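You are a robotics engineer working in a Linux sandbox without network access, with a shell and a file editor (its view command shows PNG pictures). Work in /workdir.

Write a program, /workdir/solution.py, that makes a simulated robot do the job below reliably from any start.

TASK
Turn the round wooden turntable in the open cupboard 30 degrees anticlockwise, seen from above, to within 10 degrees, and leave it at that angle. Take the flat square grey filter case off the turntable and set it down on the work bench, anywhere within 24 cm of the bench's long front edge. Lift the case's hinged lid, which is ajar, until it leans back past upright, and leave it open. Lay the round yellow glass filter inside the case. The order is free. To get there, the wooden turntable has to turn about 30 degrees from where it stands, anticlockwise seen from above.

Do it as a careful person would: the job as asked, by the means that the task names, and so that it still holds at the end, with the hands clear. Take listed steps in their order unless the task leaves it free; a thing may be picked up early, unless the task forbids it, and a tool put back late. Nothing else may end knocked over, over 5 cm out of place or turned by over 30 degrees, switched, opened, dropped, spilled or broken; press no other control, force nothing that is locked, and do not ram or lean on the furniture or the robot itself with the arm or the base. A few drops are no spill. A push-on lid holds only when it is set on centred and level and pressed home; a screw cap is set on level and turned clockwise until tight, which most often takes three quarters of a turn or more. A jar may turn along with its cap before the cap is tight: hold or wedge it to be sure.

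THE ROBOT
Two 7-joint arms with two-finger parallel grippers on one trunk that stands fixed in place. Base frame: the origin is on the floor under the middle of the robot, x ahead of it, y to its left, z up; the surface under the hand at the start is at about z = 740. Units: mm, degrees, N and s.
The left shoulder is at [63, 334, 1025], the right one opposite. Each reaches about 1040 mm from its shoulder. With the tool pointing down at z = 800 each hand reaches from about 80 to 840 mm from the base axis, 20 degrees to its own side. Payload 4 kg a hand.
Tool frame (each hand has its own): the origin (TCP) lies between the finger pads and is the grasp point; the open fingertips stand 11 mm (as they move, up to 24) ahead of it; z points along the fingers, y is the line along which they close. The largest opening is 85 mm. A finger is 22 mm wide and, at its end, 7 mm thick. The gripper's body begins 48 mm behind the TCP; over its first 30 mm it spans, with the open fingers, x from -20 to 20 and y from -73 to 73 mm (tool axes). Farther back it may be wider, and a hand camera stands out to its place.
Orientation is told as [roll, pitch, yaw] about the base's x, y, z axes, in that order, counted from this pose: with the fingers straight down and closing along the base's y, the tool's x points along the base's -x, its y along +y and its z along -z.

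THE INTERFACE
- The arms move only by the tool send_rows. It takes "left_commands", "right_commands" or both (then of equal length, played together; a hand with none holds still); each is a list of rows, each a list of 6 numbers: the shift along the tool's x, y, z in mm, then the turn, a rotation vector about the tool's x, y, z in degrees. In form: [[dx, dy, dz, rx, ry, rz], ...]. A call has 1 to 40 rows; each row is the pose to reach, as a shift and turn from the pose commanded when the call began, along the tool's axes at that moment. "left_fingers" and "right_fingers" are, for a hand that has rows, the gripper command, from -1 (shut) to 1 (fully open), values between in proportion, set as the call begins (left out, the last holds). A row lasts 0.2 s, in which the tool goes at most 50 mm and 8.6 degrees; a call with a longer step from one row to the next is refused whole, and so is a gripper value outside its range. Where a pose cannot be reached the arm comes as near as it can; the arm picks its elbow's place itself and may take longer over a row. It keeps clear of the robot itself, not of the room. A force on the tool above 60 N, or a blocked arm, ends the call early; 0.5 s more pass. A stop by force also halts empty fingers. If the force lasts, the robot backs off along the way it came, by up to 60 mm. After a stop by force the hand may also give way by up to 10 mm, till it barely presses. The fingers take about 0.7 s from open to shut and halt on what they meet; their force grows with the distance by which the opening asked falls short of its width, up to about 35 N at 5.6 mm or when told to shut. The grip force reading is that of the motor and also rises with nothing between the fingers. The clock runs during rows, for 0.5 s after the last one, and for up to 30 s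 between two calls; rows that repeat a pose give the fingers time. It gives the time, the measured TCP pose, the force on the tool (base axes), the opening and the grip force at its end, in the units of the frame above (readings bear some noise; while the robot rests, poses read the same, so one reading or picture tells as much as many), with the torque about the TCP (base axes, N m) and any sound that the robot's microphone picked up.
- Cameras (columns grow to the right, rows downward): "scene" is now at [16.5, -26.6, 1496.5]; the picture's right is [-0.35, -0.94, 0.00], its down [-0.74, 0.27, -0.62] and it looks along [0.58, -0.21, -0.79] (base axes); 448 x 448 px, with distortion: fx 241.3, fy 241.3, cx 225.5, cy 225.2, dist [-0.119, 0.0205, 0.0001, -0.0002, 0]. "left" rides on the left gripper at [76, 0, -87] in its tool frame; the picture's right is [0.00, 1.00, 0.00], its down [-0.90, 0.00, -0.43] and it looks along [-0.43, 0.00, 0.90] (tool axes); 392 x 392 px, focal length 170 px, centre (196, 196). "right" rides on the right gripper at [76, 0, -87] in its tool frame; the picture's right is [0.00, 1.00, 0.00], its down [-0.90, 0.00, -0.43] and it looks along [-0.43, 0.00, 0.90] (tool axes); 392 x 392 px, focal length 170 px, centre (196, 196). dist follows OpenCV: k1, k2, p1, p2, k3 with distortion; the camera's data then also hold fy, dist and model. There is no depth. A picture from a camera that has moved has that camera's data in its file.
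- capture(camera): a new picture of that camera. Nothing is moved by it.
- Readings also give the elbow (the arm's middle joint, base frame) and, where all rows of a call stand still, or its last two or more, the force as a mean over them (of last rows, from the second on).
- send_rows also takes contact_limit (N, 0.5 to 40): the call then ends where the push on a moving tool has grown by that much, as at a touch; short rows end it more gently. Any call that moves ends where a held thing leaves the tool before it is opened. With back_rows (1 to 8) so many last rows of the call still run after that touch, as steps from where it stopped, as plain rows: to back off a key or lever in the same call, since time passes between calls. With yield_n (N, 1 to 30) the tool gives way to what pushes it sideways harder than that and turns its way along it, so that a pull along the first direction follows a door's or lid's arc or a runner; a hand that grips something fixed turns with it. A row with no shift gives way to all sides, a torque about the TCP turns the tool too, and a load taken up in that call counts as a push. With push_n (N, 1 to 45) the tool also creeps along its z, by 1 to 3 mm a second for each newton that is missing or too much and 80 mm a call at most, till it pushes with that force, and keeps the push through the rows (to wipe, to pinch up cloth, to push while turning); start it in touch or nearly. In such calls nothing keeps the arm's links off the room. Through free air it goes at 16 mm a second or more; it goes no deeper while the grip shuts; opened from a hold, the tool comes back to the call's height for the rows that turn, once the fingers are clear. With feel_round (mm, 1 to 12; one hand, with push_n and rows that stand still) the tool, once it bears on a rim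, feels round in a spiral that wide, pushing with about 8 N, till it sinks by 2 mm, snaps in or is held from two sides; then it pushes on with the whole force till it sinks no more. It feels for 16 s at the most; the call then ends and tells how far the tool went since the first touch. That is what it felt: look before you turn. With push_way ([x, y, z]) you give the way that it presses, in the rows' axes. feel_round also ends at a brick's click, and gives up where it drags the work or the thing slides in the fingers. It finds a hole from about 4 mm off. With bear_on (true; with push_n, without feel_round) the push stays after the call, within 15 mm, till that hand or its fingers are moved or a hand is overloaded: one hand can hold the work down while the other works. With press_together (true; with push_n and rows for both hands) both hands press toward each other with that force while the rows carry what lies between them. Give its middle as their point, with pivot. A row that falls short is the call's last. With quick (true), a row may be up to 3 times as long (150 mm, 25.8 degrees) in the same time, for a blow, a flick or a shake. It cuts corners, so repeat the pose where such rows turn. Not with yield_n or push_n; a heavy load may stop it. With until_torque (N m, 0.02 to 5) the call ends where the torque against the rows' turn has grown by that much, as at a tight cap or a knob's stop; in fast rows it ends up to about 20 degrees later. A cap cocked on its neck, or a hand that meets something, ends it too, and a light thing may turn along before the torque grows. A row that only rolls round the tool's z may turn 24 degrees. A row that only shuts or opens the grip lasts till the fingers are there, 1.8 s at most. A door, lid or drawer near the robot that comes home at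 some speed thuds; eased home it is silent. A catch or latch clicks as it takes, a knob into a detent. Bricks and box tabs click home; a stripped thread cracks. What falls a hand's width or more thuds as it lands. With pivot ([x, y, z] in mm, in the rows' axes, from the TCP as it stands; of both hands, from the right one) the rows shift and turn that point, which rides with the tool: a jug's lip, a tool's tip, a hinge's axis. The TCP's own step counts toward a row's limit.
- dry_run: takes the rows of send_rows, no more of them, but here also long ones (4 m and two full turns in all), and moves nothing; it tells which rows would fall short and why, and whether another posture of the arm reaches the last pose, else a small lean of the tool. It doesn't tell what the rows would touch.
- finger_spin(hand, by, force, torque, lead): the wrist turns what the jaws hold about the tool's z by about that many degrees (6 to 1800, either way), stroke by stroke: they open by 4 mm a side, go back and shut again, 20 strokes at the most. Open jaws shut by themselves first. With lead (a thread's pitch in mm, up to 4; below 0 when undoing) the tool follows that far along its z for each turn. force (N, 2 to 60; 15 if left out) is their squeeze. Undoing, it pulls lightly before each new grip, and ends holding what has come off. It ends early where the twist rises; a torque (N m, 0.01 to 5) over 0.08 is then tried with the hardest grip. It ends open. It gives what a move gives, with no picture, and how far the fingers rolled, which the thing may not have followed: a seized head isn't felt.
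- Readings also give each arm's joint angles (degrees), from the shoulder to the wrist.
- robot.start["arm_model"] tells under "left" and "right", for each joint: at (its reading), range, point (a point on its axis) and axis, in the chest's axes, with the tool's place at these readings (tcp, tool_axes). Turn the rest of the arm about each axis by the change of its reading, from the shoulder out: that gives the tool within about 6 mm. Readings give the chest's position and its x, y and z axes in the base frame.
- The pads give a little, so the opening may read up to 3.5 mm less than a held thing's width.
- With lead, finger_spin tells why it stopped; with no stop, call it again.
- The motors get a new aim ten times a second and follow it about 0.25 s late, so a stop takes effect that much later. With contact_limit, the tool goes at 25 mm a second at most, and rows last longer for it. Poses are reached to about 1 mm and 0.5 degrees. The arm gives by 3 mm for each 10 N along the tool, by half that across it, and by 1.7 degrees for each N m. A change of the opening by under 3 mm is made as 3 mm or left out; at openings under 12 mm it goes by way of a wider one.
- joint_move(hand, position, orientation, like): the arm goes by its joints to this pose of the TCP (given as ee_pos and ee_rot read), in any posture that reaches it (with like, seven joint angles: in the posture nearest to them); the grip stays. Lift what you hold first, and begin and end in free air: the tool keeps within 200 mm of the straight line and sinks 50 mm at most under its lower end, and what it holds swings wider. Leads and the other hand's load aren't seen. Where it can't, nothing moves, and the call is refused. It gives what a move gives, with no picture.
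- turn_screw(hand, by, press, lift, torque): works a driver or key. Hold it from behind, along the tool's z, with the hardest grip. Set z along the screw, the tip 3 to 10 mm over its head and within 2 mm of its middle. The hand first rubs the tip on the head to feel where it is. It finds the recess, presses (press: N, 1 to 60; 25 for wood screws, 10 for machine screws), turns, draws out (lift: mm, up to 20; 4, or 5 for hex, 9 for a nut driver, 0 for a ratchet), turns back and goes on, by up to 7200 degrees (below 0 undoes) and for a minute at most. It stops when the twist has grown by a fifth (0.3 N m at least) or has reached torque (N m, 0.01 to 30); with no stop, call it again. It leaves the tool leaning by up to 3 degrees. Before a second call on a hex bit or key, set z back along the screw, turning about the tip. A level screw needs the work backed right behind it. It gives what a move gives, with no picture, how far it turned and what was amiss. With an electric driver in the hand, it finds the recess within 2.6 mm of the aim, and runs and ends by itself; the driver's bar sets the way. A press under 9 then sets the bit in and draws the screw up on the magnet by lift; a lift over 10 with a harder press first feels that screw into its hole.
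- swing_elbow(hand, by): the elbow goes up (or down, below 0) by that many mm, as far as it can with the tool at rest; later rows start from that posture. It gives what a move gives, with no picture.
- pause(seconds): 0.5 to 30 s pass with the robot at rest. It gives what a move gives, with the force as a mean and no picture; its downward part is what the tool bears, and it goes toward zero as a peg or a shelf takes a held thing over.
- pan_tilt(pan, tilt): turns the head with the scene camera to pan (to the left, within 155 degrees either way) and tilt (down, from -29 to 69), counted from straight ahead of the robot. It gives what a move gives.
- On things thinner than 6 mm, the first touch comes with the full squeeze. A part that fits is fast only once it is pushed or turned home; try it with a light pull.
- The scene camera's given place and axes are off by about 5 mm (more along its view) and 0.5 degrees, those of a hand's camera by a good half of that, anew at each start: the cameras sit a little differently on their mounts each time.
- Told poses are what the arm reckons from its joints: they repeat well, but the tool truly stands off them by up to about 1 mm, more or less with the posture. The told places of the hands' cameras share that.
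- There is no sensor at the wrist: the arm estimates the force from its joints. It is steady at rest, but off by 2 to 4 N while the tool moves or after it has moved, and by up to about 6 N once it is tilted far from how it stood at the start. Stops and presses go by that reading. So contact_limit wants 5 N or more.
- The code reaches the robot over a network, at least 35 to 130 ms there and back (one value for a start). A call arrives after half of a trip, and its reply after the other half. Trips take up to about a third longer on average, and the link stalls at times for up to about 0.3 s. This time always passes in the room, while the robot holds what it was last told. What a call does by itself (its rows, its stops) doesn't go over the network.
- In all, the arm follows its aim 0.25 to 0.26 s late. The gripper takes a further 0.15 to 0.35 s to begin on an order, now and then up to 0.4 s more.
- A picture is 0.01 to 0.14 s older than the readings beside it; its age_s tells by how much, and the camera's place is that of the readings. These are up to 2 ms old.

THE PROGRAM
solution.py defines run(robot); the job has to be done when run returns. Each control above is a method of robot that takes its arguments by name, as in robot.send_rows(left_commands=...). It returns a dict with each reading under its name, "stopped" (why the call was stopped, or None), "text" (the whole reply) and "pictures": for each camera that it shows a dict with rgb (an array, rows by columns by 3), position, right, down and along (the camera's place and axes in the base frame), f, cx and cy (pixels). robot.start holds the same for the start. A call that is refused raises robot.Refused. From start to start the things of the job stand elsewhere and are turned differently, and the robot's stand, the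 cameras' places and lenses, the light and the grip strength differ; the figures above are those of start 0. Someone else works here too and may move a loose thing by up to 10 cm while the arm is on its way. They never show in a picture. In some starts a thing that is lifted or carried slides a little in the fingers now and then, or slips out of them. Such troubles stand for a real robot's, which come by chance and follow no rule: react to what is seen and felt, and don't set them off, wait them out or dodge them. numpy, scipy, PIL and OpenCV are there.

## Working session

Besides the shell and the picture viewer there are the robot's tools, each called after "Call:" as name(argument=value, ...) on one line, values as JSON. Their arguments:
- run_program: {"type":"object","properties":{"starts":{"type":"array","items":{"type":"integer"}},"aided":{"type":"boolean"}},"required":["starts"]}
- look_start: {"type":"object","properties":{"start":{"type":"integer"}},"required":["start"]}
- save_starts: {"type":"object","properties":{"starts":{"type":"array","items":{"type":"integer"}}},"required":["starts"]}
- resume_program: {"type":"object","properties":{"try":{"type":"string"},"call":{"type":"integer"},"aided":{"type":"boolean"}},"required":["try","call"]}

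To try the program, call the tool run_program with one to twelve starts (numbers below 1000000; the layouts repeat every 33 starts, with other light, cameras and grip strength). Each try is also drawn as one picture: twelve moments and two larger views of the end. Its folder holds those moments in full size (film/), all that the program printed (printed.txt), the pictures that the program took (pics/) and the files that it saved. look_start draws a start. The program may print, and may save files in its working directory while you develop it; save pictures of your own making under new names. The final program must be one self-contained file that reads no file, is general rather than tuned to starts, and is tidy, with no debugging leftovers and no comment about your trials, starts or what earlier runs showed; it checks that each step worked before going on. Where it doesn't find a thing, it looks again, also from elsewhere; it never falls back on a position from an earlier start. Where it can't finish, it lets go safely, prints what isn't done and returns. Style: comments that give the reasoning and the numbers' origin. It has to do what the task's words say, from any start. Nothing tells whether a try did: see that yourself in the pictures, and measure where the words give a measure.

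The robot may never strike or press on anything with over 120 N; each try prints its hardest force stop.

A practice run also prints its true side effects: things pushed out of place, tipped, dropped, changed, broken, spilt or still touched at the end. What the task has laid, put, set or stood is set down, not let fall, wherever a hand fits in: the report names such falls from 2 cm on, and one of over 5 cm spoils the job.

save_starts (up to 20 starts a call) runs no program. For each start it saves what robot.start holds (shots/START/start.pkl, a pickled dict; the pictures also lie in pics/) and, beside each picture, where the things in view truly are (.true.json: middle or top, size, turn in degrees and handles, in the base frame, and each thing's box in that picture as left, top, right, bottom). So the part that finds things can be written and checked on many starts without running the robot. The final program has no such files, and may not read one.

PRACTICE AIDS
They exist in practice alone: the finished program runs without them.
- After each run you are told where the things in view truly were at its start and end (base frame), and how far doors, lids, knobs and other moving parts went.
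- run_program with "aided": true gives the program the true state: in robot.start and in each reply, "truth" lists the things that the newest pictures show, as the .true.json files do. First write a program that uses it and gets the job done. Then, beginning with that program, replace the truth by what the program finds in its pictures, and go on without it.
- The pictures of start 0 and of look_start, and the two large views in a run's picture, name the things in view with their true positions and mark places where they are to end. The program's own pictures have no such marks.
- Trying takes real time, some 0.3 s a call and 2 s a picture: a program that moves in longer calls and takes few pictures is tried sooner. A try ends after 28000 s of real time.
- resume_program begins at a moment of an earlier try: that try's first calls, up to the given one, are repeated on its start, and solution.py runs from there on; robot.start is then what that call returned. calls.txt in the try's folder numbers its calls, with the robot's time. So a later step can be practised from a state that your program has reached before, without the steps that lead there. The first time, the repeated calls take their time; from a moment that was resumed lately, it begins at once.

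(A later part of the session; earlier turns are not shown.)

```bash
cd /workdir; sed -n 1,345p dev/src/70_job.py
```

```text
# ---------------------------------------------------------------------------------------
# The job
# ---------------------------------------------------------------------------------------

# Least scores that count as "found", each about midway between true and false fits.
PADS_FIT, TABLE_FIT, GRAIN_FIT, FILTER_FIT = 1.0, 0.7, 8.0, 0.5
CASE_FIT, CASE_SEARCH_FIT = 0.52, 0.62      # a wide search turns up better false fits
EDGE_ON_FIT = 0.4                           # seen along its lid, the case is half behind the fingers
ATTEMPTS = 10                               # one slip can cost three: the slip, a push, a new grip
OBSTACLES = ["clutter", "filter", "cupboard"]       # for the case on the bench


class Job:
    """The steps of the task, and what has been seen so far.

    Each step begins and ends with a look, so that it can simply be run again after Trouble.
    """

    def __init__(self, robot):
        self.robot = robot
        self.room = Room(bench=[lambda points: points[..., 2] - BENCH_Z],
                         robot=[drum(np.array([0, 0, 1600]), 70, 900),          # the head's post
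                                drum(np.array([60, -330, 1080]), 70, 400)])     # the right shoulder
        self.arm, self.idle_arm = Arm(robot, "right", self.room), Arm(robot, "left", self.room)
        self.mount = self.edge = self.top = self.case = self.filter = None
        self.first_grain, self.turned = None, 0.0
        self.fallen = False     # the case slipped, and has not been set down since

    # ----- looking

    def note_table(self, top):
        self.top = top
        self.room.update(turntable=[drum(top, TABLE_RADIUS, 33)], cupboard=cupboard_solids(upright(top, 0)))

    def note_case(self, case):
        # A lid that is down may seem lower still, which would send the fingers into the bench.
        self.case = replace(case, lid=max(case.lid, LID_DOWN))
        self.room["case"] = case_solids(self.case)

    def note_filter(self, place):
        self.filter = place
        self.room["filter"] = [drum(place + FILTER_THICK * UP, FILTER_RADIUS, FILTER_THICK)]

    @property
    def case_in_cupboard(self):
        return self.case is None or self.case.pose.p[2] > BENCH_Z + TABLE_OVER_BENCH / 2

    def hand_view(self):
        return View(self.robot.capture(camera="right")["pictures"]["right"], self.arm.pose @ self.mount)

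    def head_views(self):
        for pan, tilt in ((-10, 50), (-35, 45), (20, 55)):      # bench and cupboard; then right and left
            self.robot.pan_tilt(pan=pan, tilt=tilt)
            yield View(self.robot.capture(camera="scene")["pictures"]["scene"])

    def view_from(self, ways):
        """Go to the first of some viewpoints that the arm can take, and look."""
        plan = self.arm.plan(ways, FULL_GAP, enough=25)
        if not (plan and norm(plan.way[0].p - self.arm.pose.p) < 8):
            self.arm.travel(plan)
        return self.hand_view()

    def bench_places(self):
        """Places that, with 180 mm round each, cover the bench in the right arm's reach."""
        return list(grid(self.edge + np.array([130, 380]), [-300, -50, 200], BENCH_Z).reshape(-1, 3))

    def survey(self):
        """Swing both arms out of the head's view and take stock of the room."""
        start = self.robot.start
        views = [View(start["pictures"][side]) for side in ("left", "right")]
        mounts = [camera_mount(views[1], Arm(self.robot, "right", self.room).pose)]
        for arm, azimuth in ((self.idle_arm, 50), (self.arm, -15)):
            shoulder = arm.kinematics.points[0]
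            arm.follow(arc(arm.pose, UP, shoulder, azimuth - azimuth_of(arm.pose.p - shoulder)))
        self.room["idle arm"] = self.idle_arm.solids()
        views.append(View(self.robot.capture(camera="right")["pictures"]["right"]))
        self.mount, fit = max(mounts + [camera_mount(views[2], self.arm.pose)], key=itemgetter(1))
        if fit < PADS_FIT:
            raise Trouble("the hand's camera does not show the finger pads")
        edges = [edge for edge in map(find_bench_edge, views) if edge]
        if not edges:
            raise Trouble("the bench's edge is not to be seen")
        self.edge = np.median(edges)
        for view in self.head_views():
            top, fit = find_turntable(view)
            if fit > TABLE_FIT:
                break
        else:
            raise Trouble("the turntable is not to be seen")
        self.note_table(top)
        middle = np.array([self.edge + 200, 0, BENCH_Z])
        place, fit = max((find_filter(view, middle, 350) for view in views), key=itemgetter(1))
        if fit > FILTER_FIT:
            self.note_filter(place)
        # From the edge to the cupboard, and half again as high as the tallest lens.
        self.room["clutter"] = [clutter_solid(views, np.array([self.edge + 15, -650, BENCH_Z + 4]),
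                                              np.array([top[0] - 160, 450, BENCH_Z + 150]), place)]

    def look_at_table(self, for_case):
        """See where the turntable stands and how far it has turned; True if the case is on it."""
        measured = False
        # From just outside the cupboard, with all of the turntable in the picture above the fingers.
        for offset, azimuth, dip in (([-250, 20, 90], 0, 30), ([-240, -40, 130], 15, 42)):
            view = self.view_from([[pointing(self.top + offset, azimuth, dip)]])
            top, fit = fit_turntable(view, self.top, 20)
            if fit < TABLE_FIT:
                continue
            self.note_table(top)
            found = for_case and self.spot_case(view, top, TABLE_RADIUS - 10)
            grain, fit = grain_direction(view, top, self.case if found else None)
            if fit < GRAIN_FIT:
                continue
            if self.first_grain is None:
                self.first_grain = grain
            # The grain repeats every half turn; the hand's own strokes tell which half it is.
            self.turned += wrap(grain - self.first_grain - self.turned, 180)
            measured = True
            if found or not for_case:
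                return found
        if not measured:
            raise Trouble("the turntable's rim and grain cannot be made out")
        return False

    def spot_case(self, view, middle, radius, may_stand=False):
        """Search a view for the case, lying round about a place; True if it is there."""
        steps = np.arange(-radius, radius, 6.0)
        places = (middle + grid(steps, steps, 0)).reshape(-1, 3)
        sight = self.room.distance(np.linspace(places, view.pose.p, 12), ["cupboard"])
        # Its middle cannot lie at the very edge of the bench or in a wall, nor show through one.
        places = places[(norm(places - middle) < radius) & (sight.min(axis=0) > 0)
                        & (np.minimum(places[:, 0] - self.edge, sight[0]) > TRAY_HALF / 2)]
        if not len(places):
            return False
        expected = self.case if self.case and norm(self.case.pose.p - middle) < radius else None
        lid = self.case.lid if self.case else LID_AJAR
        case, fit = search_case(view, places, [level_case(lid)], expected)
        unmoved = expected and norm(case.pose.p - expected.pose.p) < 10
        if fit < (CASE_FIT if unmoved else CASE_SEARCH_FIT) or abs(case.lid - lid) > 15:
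            case, fit = search_case(view, places, LYING, case)
            # The bench's edge looks much like a standing case, which there could not be laid flat anyway.
            inland = places[places[:, 0] > self.edge + 2 * TRAY_HALF]
            if fit < CASE_SEARCH_FIT and may_stand and len(inland):
                case, fit = search_case(view, inland, STANDING)
            if fit < CASE_SEARCH_FIT:
                return False
        self.note_case(case)
        return True

    def look_for_case(self, place, azimuth, close=True):
        place = np.r_[place[:2], BENCH_Z]
        with suppress(NoRoom):
            return self.spot_case(self.view_from(look_ways(place, azimuth, close)), place, 180, self.fallen)
        return False

    def find_case(self):
        """Look for the case where it should be, then where it would have fallen, then all over."""
        if self.case_in_cupboard and self.look_at_table(for_case=True):
            return
        looks = [(place, 0, False) for place in self.bench_places()]
        if self.case:
            ground = np.minimum(self.case.pose.p, [self.top[0] - TABLE_RADIUS - TRAY_HALF, np.inf, np.inf])
            looks.sort(key=lambda look: norm(look[0] - ground))
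            looks[:0] = [(ground, self.case.facing + 180, not self.fallen),
                         (ground, self.case.facing + 90, self.fallen)]
        for place, azimuth, close in looks:
            if self.look_for_case(place, azimuth, close):
                # From afar it shows small, and far out only in part. On edge it has to be seen twice.
                sure = close and norm(self.case.pose.p[:2] - place[:2]) < 70 and not self.case.on_edge
                if sure or self.look_for_case(self.case.pose.p, self.case.facing + 180) or not self.case.on_edge:
                    return
        if self.case_in_cupboard or not self.look_at_table(for_case=True):
            raise Trouble("the case is nowhere to be seen")

    def confirm_case(self, within, least_fit=CASE_FIT):
        """A closer look on the way in; gives the case if it still is where it was."""
        case, fit = fit_case(self.hand_view(), self.case)
        if fit < least_fit or norm(case.pose.p - self.case.pose.p) > within:
            raise Trouble("the case is no longer where it was")
        return case

    def find_filter(self):
        """Look for the filter from the head, and failing that with the hand, place by place."""
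        def views():
            yield from self.head_views()
            for place in ([] if self.filter is None else [self.filter]) + self.bench_places():
                with suppress(NoRoom):
                    yield self.view_from(look_ways(place, 0))

        if not any(self.spot_filter(view, np.array([self.edge + 150, -50, BENCH_Z]), 400) for view in views()):
            raise Trouble("the yellow filter is nowhere to be seen")

    def spot_filter(self, view, near, reach):
        """Search a view for the filter round about a place; True if it is there."""
        place, _ = find_filter(view, np.r_[near[:2], BENCH_Z + ON_FLOOR], reach)
        # Where it shows tells how high it lies, and with that height its place comes out exactly.
        place, fit = find_filter(view, np.r_[place[:2], BENCH_Z + self.case.seat(place)], 20)
        if fit > FILTER_FIT:
            self.note_filter(place)
        return fit > FILTER_FIT

    # ----- the turntable

    def turn_table(self, goal):
        """Turn the turntable stroke by stroke until it stands `goal` degrees from where it began."""
        arm = self.arm
        for _ in range(8):
            rest = goal - self.turned
            if abs(rest) < TURN_SLACK:
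                return
            angle = rest / np.ceil(abs(rest) / 36)      # more would bring the wrist to the doors
            ways = (way for way in rim_ways(self.top, angle)
                    if self.room.distance(way[1].backed(-12).p, ["case"]) > PAD_HALF + 18)
            plan = arm.plan(ways, RIM_GAP, ["turntable", "case"])
            arm.travel(plan)
            try:
                arm.follow([plan.way[1]], step=5, contact_limit=10)
                arm.grip(0)
                arm.expect_grip(TABLE_THICK, "the turntable's rim")
                arm.follow(arc(arm.pose, UP, self.top, angle))
                self.turned += angle
            finally:
                arm.withdraw(RIM_GAP, APPROACH)
            self.look_at_table(for_case=self.case_in_cupboard)
        raise Trouble(f"the turntable stands at {self.turned:.0f} degrees")

    def set_table(self):
        self.look_at_table(for_case=self.case_in_cupboard)
        self.turn_table(TURN_GOAL)

    # ----- the case

    def case_in_strip(self):
        depth = self.case.pose.p[0] - self.edge
        reach = self.case.half_depth + 8        # the edge is known to 8 mm
        astray = self.case_in_cupboard or self.case.upturned or self.case.on_edge
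        return not astray and reach < depth < STRIP_DEPTH - reach

    def handy_angle(self):
        """The turntable's angle at which the case is best fetched: if it can be, the final one."""
        offset, options = self.case.pose.p - self.top, []
        angles = dict.fromkeys([TURN_GOAL, self.turned, *sorted(range(-150, 180, 15), key=abs)])
        for low, angle in itertools.product((True, False), angles):
            pose = self.case.pose.turned((angle - self.turned) * UP, self.top)
            # A case that overhangs the rim stays at the open front, away from the cupboard's walls.
            if norm(offset) > TABLE_RADIUS - 50 and pose.p[0] > self.case.pose.p[0] + 10:
                continue
            _, plan = self.plan_fetching(replace(self.case, pose=pose), [low])
            options.append((plan.spare if plan else 0, angle))
            if plan and plan.spare >= 12:
                break
        return max(options, key=itemgetter(0))[1]

    def can_reach_into(self, case, spare):
        plan = self.arm.plan(tray_ways(case), TRAY_GAP, ["bench", "filter"], enough=spare)
        return plan is not None and plan.spare >= spare

    def workable(self, case, spare):
        """Whether the arm can reach into a case that stands so, and open it, with room to spare."""
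        if case.lid < LID_ENOUGH:
            plan = self.plan_opening(case)
            if plan is None or plan.spare < spare:
                return False
        return self.can_reach_into(case, spare)

    def case_stands_well(self):
        with self.room.without("case"):
            return self.case_in_strip() and self.case.lid > LID_LEAST and self.workable(self.case, 0)

    def goals(self, can_bring=lambda goal: True):
        """Free places in the front strip, with facings, at which the rest of the job can be done."""
        case = replace(self.case, lid=max(self.case.lid, LID_AJAR))
        if self.case_in_strip() and self.workable(case, 0):
            yield case
        # Sideways on, the lid is opened most easily; facing left, it is also out of the filter's way.
        facings = sorted(range(-180, 180, 15), key=lambda facing: abs(abs(facing) - 90) + 20 * (facing < 0))
        stands = [replace(case, pose=upright([self.edge, 0, BENCH_Z], facing)) for facing in facings]
        # The arm is most nimble a little inside its shoulder. Deep in the strip the elbow stays
        # off its stop, so the case's far corner comes 26 mm short of the strip's far side.
        for y in sorted(range(-560, 200, 30), key=lambda y: abs(y + 260)):
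            row = [replace(stand, pose=stand.pose.shifted([STRIP_DEPTH - 26 - stand.half_depth, y, 0]))
                   for stand in stands]
            # The open lid reaches 96 mm out from the case's middle.
            if self.room.distance(row[0].pose.p[None], OBSTACLES) > 105 and self.can_reach_into(row[0], 8):
                yield from (goal for goal in row if can_bring(goal) and self.workable(goal, 4))

    def plan_carrying(self, case, taking, low):
        """A goal for the case, and a plan that goes on from its taking to there in rows alone; or no plan."""
        grasp, load = case.pose.inverse() @ taking[3], case_load(case, taking[3])
        # From over the lenses a slipping case may tumble off the bench, but a low way has to be roomy.
        heights, least = (CARRY_HEIGHTS[:-1], 8) if low else (CARRY_HEIGHTS, 0)

        def can_set_down(goal):
            if low and abs(goal.facing + 90) < 50:      # the filter would have to go high instead, over the lid
                return False
            down = goal.pose @ grasp
            plan = self.arm.plan([[down, down.backed(APPROACH)]], WALL_GAP, ["bench"], load)
            return plan and plan.spare > 10

        for goal in itertools.islice(self.goals(can_set_down), 8 if low else 20):
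            carries = carry_ways(taking[-1] @ grasp.inverse(), goal.pose, grasp, heights)
            plan = self.arm.plan((taking + carry for carry in carries), WALL_GAP, ["turntable", "bench"], load,
                                 enough=10, taken_at=3)
            if plan and plan.spare >= least:
                return goal, plan
        return None, None

    def plan_fetching(self, case, lows=(True, False)):
        """The same for the roomiest grip that leads anywhere; the plan tells the room at the taking."""
        # Out of the cupboard: straight back, until the case is well clear of the turntable.
        way_out = (self.top[0] - 250 - case.pose.p[0]) * X if self.case_in_cupboard else 15 * UP
        takings = (self.arm.plan([way], WALL_GAP, ["turntable", "bench"]) for way in case_ways(case, way_out))
        # From 15 mm on, more room does not count, and the more natural grip goes first.
        takings = sorted(filter(None, takings), key=lambda taking: -min(taking.spare, 15))
        for low, taking in itertools.product(lows, takings):
            goal, plan = self.plan_carrying(case, taking.way, low)
            if plan:
                return goal, replace(plan, spare=taking.spare)
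        return None, None

    def free_tracks(self, tracks):
        """Those tracks of the case over the bench on which it keeps clear, or gets clear soonest."""
        rim, found = oblong(-TRAY_HALF, TRAY_HALF, TRAY_HALF, TRAY_HIGH / 2, 10)[:, 0], []
        for track in tracks:
            points = np.array([pose.place(rim) for pose in [track[0], *subdivided(track, 12, 10)]])
            # How far its outline reaches into a margin of 10 mm round other things, pose by pose.
            crowding = np.maximum(10 - self.room.distance(points, OBSTACLES), 0).sum(axis=1)
            if np.diff(crowding).max() < 1 and crowding[-1] == 0:
                found.append((track, crowding.sum()))
        least = min((crowding for _, crowding in found), default=0)
        return [track for track, crowding in found if crowding <= 1.25 * least + 1]

    def plan_dragging(self, case):
        """A goal for a case on the bench, and a plan that brings it there by its tab; or no plan."""
        approaches = [way for way in tab_ways(case) if self.arm.plan([way], TAB_GAP, ["bench"])]

        def can_end_there(goal):
            return abs(round(goal.facing)) == 90 and (not case.upturned or self.plan_rolling(goal))

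        for goal in itertools.islice(self.goals(can_end_there), 8 if approaches else 0):
            pairs = itertools.product(self.free_tracks(drag_tracks(case, goal))[:24], approaches)
            plan = self.arm.plan((drag_way(case, *pair) for pair in pairs), TAB_GAP, ["bench"], enough=5)
            if plan:
                return goal, plan
        return None, None
```

```bash
cd /workdir; sed -n 345,680p dev/src/70_job.py
```

```text
    def plan_rolling(self, goal):
        return self.arm.plan(rolling_ways(replace(goal, lid=LID_DOWN)), TAB_GAP, ["bench"])

    def straighten_case(self):
        """Put a case that has fallen or been moved to rights by its tab; False if that cannot be had."""
        seen = self.case
        # A shut case looks much the same from behind, and an upturned one from all four sides,
        # so the fingers feel where the tab is.
        for turn in (0, 180, 90, -90)[:4 if seen.upturned else 2 if seen.lid < 2 * LID_DOWN else 1]:
            case = replace(seen, pose=seen.pose.turned(turn * UP, seen.pose.p))
            with self.room.without("case"):
                goal, plan = self.plan_dragging(case)
            if plan:
                self.arm.travel(plan)
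                self.note_case(case)
                self.note_case(self.confirm_case(12))
                approach = [self.case.lid_pose @ case.lid_pose.inverse() @ pose for pose in plan.way[1:4]]
                if self.lead_by_tab(approach + plan.way[4:]):
                    break
        else:
            self.note_case(seen)
            return False
        if case.upturned:       # the wrist can only turn it half way over in one grip
            self.note_case(Case(rolled(goal.pose, goal, -90)[-1], LID_DOWN))
            with self.room.without("case"):
                plan = self.plan_rolling(goal)
            self.arm.travel(plan)
            if not self.lead_by_tab(plan.way):
                raise Trouble("the fingers do not find the tab of the case that they stood up")
        self.note_case(goal)
        return True

    def lead_by_tab(self, way):
        """Pinch the tab and follow the rest of a way with it; False if the fingers find no tab."""
        arm = self.arm
        above, front, pinch, *track, _ = way
        try:
            arm.follow([above])
            arm.follow([front], step=5, contact_limit=10)
            # A lying case gives way, so 4 mm too far make sure that the pads are at the lid's edge.
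            extra = 0 if self.case.on_edge else 4
            arm.feel([pinch.shifted(extra * unit(pinch.p - front.p))], step=3, contact_limit=6)
            if self.case.upturned:
                arm.lower(pinch)
            arm.grip(0)
            if not arm.holds(TAB_WIDE):
                return False
            arm.follow(track, step=15)
            return True
        finally:
            arm.withdraw(TAB_GAP, APPROACH)

    def push(self, ways, gap=0):
        """Push the case or the filter without gripping it; False if there is no way to."""
        if not gap:     # shut fingers have to come down clear of both
            ways = (way for way in ways if self.arm.plan([way[:2]], 0, ["bench"]))
        plan = self.arm.plan(ways, gap, ["bench", "case", "filter"], enough=3)
        if plan:
            self.arm.travel(plan)
            self.arm.feel(plan.way[1:-1], step=5, contact_limit=8)
            self.arm.withdraw(gap, APPROACH)
        return plan is not None

    def lay_case_flat(self):
        """Lean a case that stands on edge over, and see how it lies then."""
        pose, gap = self.case.pose, fork_gap(self.case)
        if self.push(leaning_ways(self.case, gap), gap):
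            facing = azimuth_of(spin(90 * np.cross(pose.R[:, 2], UP)) @ pose.R[:, 0])
            self.note_case(level_case(self.case.lid).put([*pose.backed(TRAY_HALF).p[:2], BENCH_Z], facing))
            self.find_case()
        if self.case.on_edge:
            raise Trouble("the case stands on edge")

    def sweep_case(self):
        """Push a case that the hand cannot get hold of out into the open; False if that cannot be had."""
        def room(places):
            return np.minimum(self.room.distance(places, OBSTACLES), places[:, 0] - self.edge)

        pose = self.case.pose
        gain = room(pose.p + SLIDES) - room(pose.p[None])
        for _, end in self.free_tracks([pose, pose.shifted(SLIDES[k])] for k in np.argsort(-gain) if gain[k] > 15):
            if self.push(push_ways(pose.p, end.p, TRAY_HALF, TRAY_HIGH / 2)):
                self.note_case(replace(self.case, pose=end))
                return True
        return False

    def fetch_case(self):
        arm = self.arm
        self.find_case()
        if self.case.on_edge:
            self.lay_case_flat()
        for remedy in (self.straighten_case, self.sweep_case, self.straighten_case):
            if self.case_in_cupboard or self.case_stands_well():
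                break
            if remedy():
                self.find_case()
        if self.case.lid < LID_LEAST:
            raise Trouble("the case lies upside down" if self.case.upturned else "the case's lid is down")
        stands_well = self.case_stands_well()
        if stands_well and not self.fallen:
            return
        with self.room.without("case"):
            angle = self.handy_angle() if self.case_in_cupboard else self.turned
        self.turn_table(angle)
        with self.room.without("case"):
            goal, plan = self.plan_fetching(self.case)
        if plan is None:
            if stands_well:
                return
            raise Trouble("there is no way to take the case and bring it to a free place")
        _, before, _, pinch, lifted, *carry, down, _ = plan.way
        grasp, load = self.case.pose.inverse() @ pinch, case_load(self.case, pinch)
        arm.travel(plan)
        try:
            arm.follow([before], step=15)
            self.take_case(grasp)
            self.room.pop("case")
            arm.follow([arm.pose.shifted(lifted.p - pinch.p)], step=5)
            arm.follow(carry, step=20)
            arm.lower(down)
            arm.expect_grip(WALL, "the tray's wall")
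            self.fallen = False
            self.note_case(goal)
        finally:
            if "case" not in self.room:
                self.break_off_carry(grasp, load)
            arm.withdraw(WALL_GAP, APPROACH, ceiling=before.p[2])
        self.find_case()
        if not self.case_in_strip():
            raise Trouble("the case does not stand in the bench's front strip")

    def take_case(self, grasp):
        """Close in with a look before each stretch, and pinch the wall.

        Small shifts are the looks' own error and are followed; after a larger one the way is planned anew.
        """
        arm = self.arm
        for within, back in ((10, CASE_NEAR), (4, 0)):
            self.note_case(self.confirm_case(within))
            arm.follow([(self.case.pose @ grasp).backed(back)], step=5, contact_limit=10)
        self.confirm_case(4)
        arm.grip(0)
        arm.expect_grip(WALL, "the tray's wall")

    def break_off_carry(self, grasp, load):
        """Set the case down if it is still held; either way it is to be looked for under the hand."""
        self.fallen = not self.arm.holds(WALL)
        if not self.fallen:
            self.put_down((self.arm.pose @ grasp.inverse()).p, load)
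        held = self.arm.pose @ grasp.inverse()
        height = self.top[2] if norm((held.p - self.top)[:2]) < TABLE_RADIUS else BENCH_Z
        self.note_case(replace(self.case, pose=upright([*held.p[:2], height], azimuth_of(held.R[:, 0]))))

    def put_down(self, underside, load):
        """Let a load that cannot go where it should down on the nearest free spot of the bench."""
        arm = self.arm
        spots = grid(self.edge + np.arange(80, 500, 40), np.arange(-560, 300, 40), BENCH_Z).reshape(-1, 3)
        spots = spots[self.room.distance(spots, set(self.room) - {"bench"}) > 90]    # the case's corners: 66 mm
        for shift in sorted(spots - underside, key=norm):
            above = arm.pose.shifted(shift * [1, 1, 0])
            if arm.can_follow([above, arm.pose.shifted(shift)], ["bench", "turntable"], load):
                arm.feel([above])
                break
        arm.lower(arm.pose.shifted((BENCH_Z - underside[2]) * UP))

    # ----- the lid

    def plan_opening(self, case):
        # Under an ajar lid the lower knuckle is 5 to 15 mm off the bench, by the hand's skew.
        return self.arm.plan(lid_ways(case), LID_GAP, ["case"], enough=8)

    def open_lid(self):
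        arm = self.arm
        self.fetch_case()
        if self.case.lid > LID_ENOUGH:
            return
        plan, hinge = self.plan_opening(self.case), self.case.lid_pose
        arm.travel(plan)
        self.confirm_case(10, EDGE_ON_FIT)
        try:
            arm.follow([plan.way[1]], step=5, contact_limit=10)
            self.confirm_case(10, EDGE_ON_FIT)
            arm.grip(0)
            arm.expect_grip(WALL, "the lid")
            arm.follow(arc(arm.pose, -hinge.R[:, 1], hinge.p, LID_GOAL - self.case.lid))
            self.note_case(replace(self.case, lid=LID_GOAL))
        finally:
            arm.withdraw(LID_GAP, APPROACH)
        self.find_case()
        if self.case.lid < LID_ENOUGH:
            raise Trouble(f"the lid stands at {self.case.lid:.0f} degrees")

    # ----- the filter

    def spot_filter_at_case(self):
        """With the case in view: whether the filter shows in it, on it or beside it."""
        return self.spot_filter(self.hand_view(), self.case.pose.p, 2 * TRAY_HALF)

    def filter_inside(self):
        return self.filter[2] == BENCH_Z + ON_FLOOR

    def plan_filter(self, place):
        if self.case.seat(place):
            return None
        return self.arm.plan(filter_ways(place, self.case), FULL_GAP, ["bench", "case", "filter"], FILTER_LOAD, 5)

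    def free_filter(self):
        """Push a filter that hangs into the tray in, and any other to where it can be gripped."""
        start = np.r_[self.filter[:2], BENCH_Z]
        high = 4 + (TRAY_HIGH if self.case.seat(start) else 0)      # for the fingertips: half way up its rim
        if np.abs(self.case.pose.local(start)[:2]).max() < TRAY_HALF - WALL:
            return self.push(push_ways(start, self.case.pose.p, FILTER_RADIUS, high))
        slides = sorted(SLIDES, key=lambda slide: -self.room.distance(start + 60 * unit(slide), ["case"]))
        # Slanting fingers may leave it half its radius short, so a push that allows for that goes first.
        for short, slide in itertools.product((FILTER_RADIUS / 2, 0), slides):
            end = start + slide
            room = self.room.distance(np.linspace(start, end, 12), ["case", "clutter"])
            if (room.min() >= min(room[0], FILTER_RADIUS + 5) and end[0] > self.edge + 50
                    and self.plan_filter(end) and self.plan_filter(end - short * unit(slide))
                    and self.push(push_ways(start, end, FILTER_RADIUS, high))):
                return True
        return False

    def lay_filter(self):
        arm = self.arm
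        self.open_lid()
        if not self.spot_filter_at_case():
            self.find_filter()
        if self.filter_inside():
            return
        take = self.reach_filter()
        try:
            self.take_filter(take)
            self.place_filter()
        except Trouble:
            if arm.holds(2 * FILTER_RADIUS):
                self.put_down(arm.pose.p - FILTER_GRIP * UP, FILTER_LOAD)
            raise
        finally:
            arm.withdraw(max(arm.gap, TRAY_GAP), 100)
        self.find_case()
        if not (self.case_in_strip() and self.case.lid > LID_ENOUGH):
            raise Trouble("the case no longer stands open in its place")
        if not (self.spot_filter_at_case() and self.filter_inside()):
            raise Trouble("the filter does not lie on the tray's floor")

    def reach_filter(self):
        """Go over the filter, planning anew until a look from there bears the plan out; gives the grip."""
        for _ in range(4):
            expected, plan = self.filter, self.plan_filter(self.filter)
            if plan is None and self.free_filter():
                raise Trouble("the filter lay where it could not be gripped, and was pushed")
            self.arm.travel(plan)
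            if not self.spot_filter(self.hand_view(), expected, 130):
                raise Trouble("the filter is not under the hand")
            if norm(self.filter - expected) < 5:
                return plan.way[1]
        raise Trouble("the looks do not agree on where the filter lies")

    def take_filter(self, take):
        """Come down with a look after each stretch, and grip the rim."""
        arm = self.arm
        for back in (30, 0):
            arm.follow([take.backed(back)], step=5, contact_limit=10)
            # The open fingers have 11 mm to spare on either side.
            if not self.spot_filter(self.hand_view(), self.filter, 40) or norm((self.filter - take.p)[:2]) > 5:
                raise Trouble("the filter is no longer where it was")
            take = Pose(self.filter + FILTER_GRIP * UP, take.R)
        arm.grip(0)
        arm.expect_grip(2 * FILTER_RADIUS, "the filter")

    def carry_filter(self, heights):
        """Lift the filter and bring it in front of the tray; gives the way on from there."""
        arm = self.arm
        for track, way in filter_carries(arm.pose, self.case, heights):
            if arm.can_follow(track + way, ["bench", "case", "filter"], FILTER_LOAD):
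                arm.follow(track[:1], step=8)
                arm.follow(track[1:], step=20)
                arm.expect_grip(2 * FILTER_RADIUS, "the filter")
                return way
        raise NoRoom

    def place_filter(self):
        """Carry the filter to the case, see where that stands now, and let the filter down into it."""
        arm, heights = self.arm, list(CARRY_HEIGHTS)
        for _ in range(4):
            way, expected = self.carry_filter(heights), self.case.pose.p
            seen = self.spot_case(self.hand_view(), expected, 120)
            if seen and norm(self.case.pose.p - expected) < 10:
                break
            heights.sort(reverse=not seen)      # from higher up more is in view
        else:
            raise Trouble("the case is no longer where it was")
        front, over, down, _ = (pose.shifted(self.case.pose.p - expected) for pose in way)
        arm.follow([front, over], step=20)
        if arm.lower(down) > (TRAY_HIGH - WALL) / 2:
            arm.follow([over])
            raise Trouble("the filter does not go down to the tray's floor")

    def stand_clear(self):
        above = np.array([self.edge + 130, -250, BENCH_Z + 280])
        turns = sorted(range(-180, 180, 45), key=lambda turn: -heading(turn) @ self.arm.pose.R[:, 0])
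        self.arm.travel(self.arm.plan([[pointing(above, turn, 80)] for turn in turns], FULL_GAP, enough=25))


def attempt(robot, name, step):
    troubles = []
    while len(troubles) < ATTEMPTS:
        try:
            step()
            return True
        except (Trouble, robot.Refused) as trouble:
            print(f"{name}: {trouble}")
            troubles.append(str(trouble))
        if troubles[-5:] == 5 * troubles[-1:]:      # the same trouble five times running is not going to pass
            break
    return False


def run(robot):
    job = Job(robot)
    # Each step with the one that has to be done before it.
    steps = [("looking round", job.survey, None),
             ("setting the case on the bench", job.fetch_case, job.survey),
             ("turning the turntable", job.set_table, job.survey),
             ("opening the lid", job.open_lid, job.fetch_case),
             ("laying the filter in the case", job.lay_filter, job.open_lid),
             ("standing clear", job.stand_clear, job.survey)]
    done = [None]
    for name, step, before in steps:
        if before in done and attempt(robot, name, step):
            done.append(step)
    undone = [name for name, step, _ in steps if step not in done]
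    print("Not done: " + ", ".join(undone) if undone else
          f"Done: turntable at {job.turned:.0f} degrees, lid at {job.case.lid:.0f} degrees.")
```

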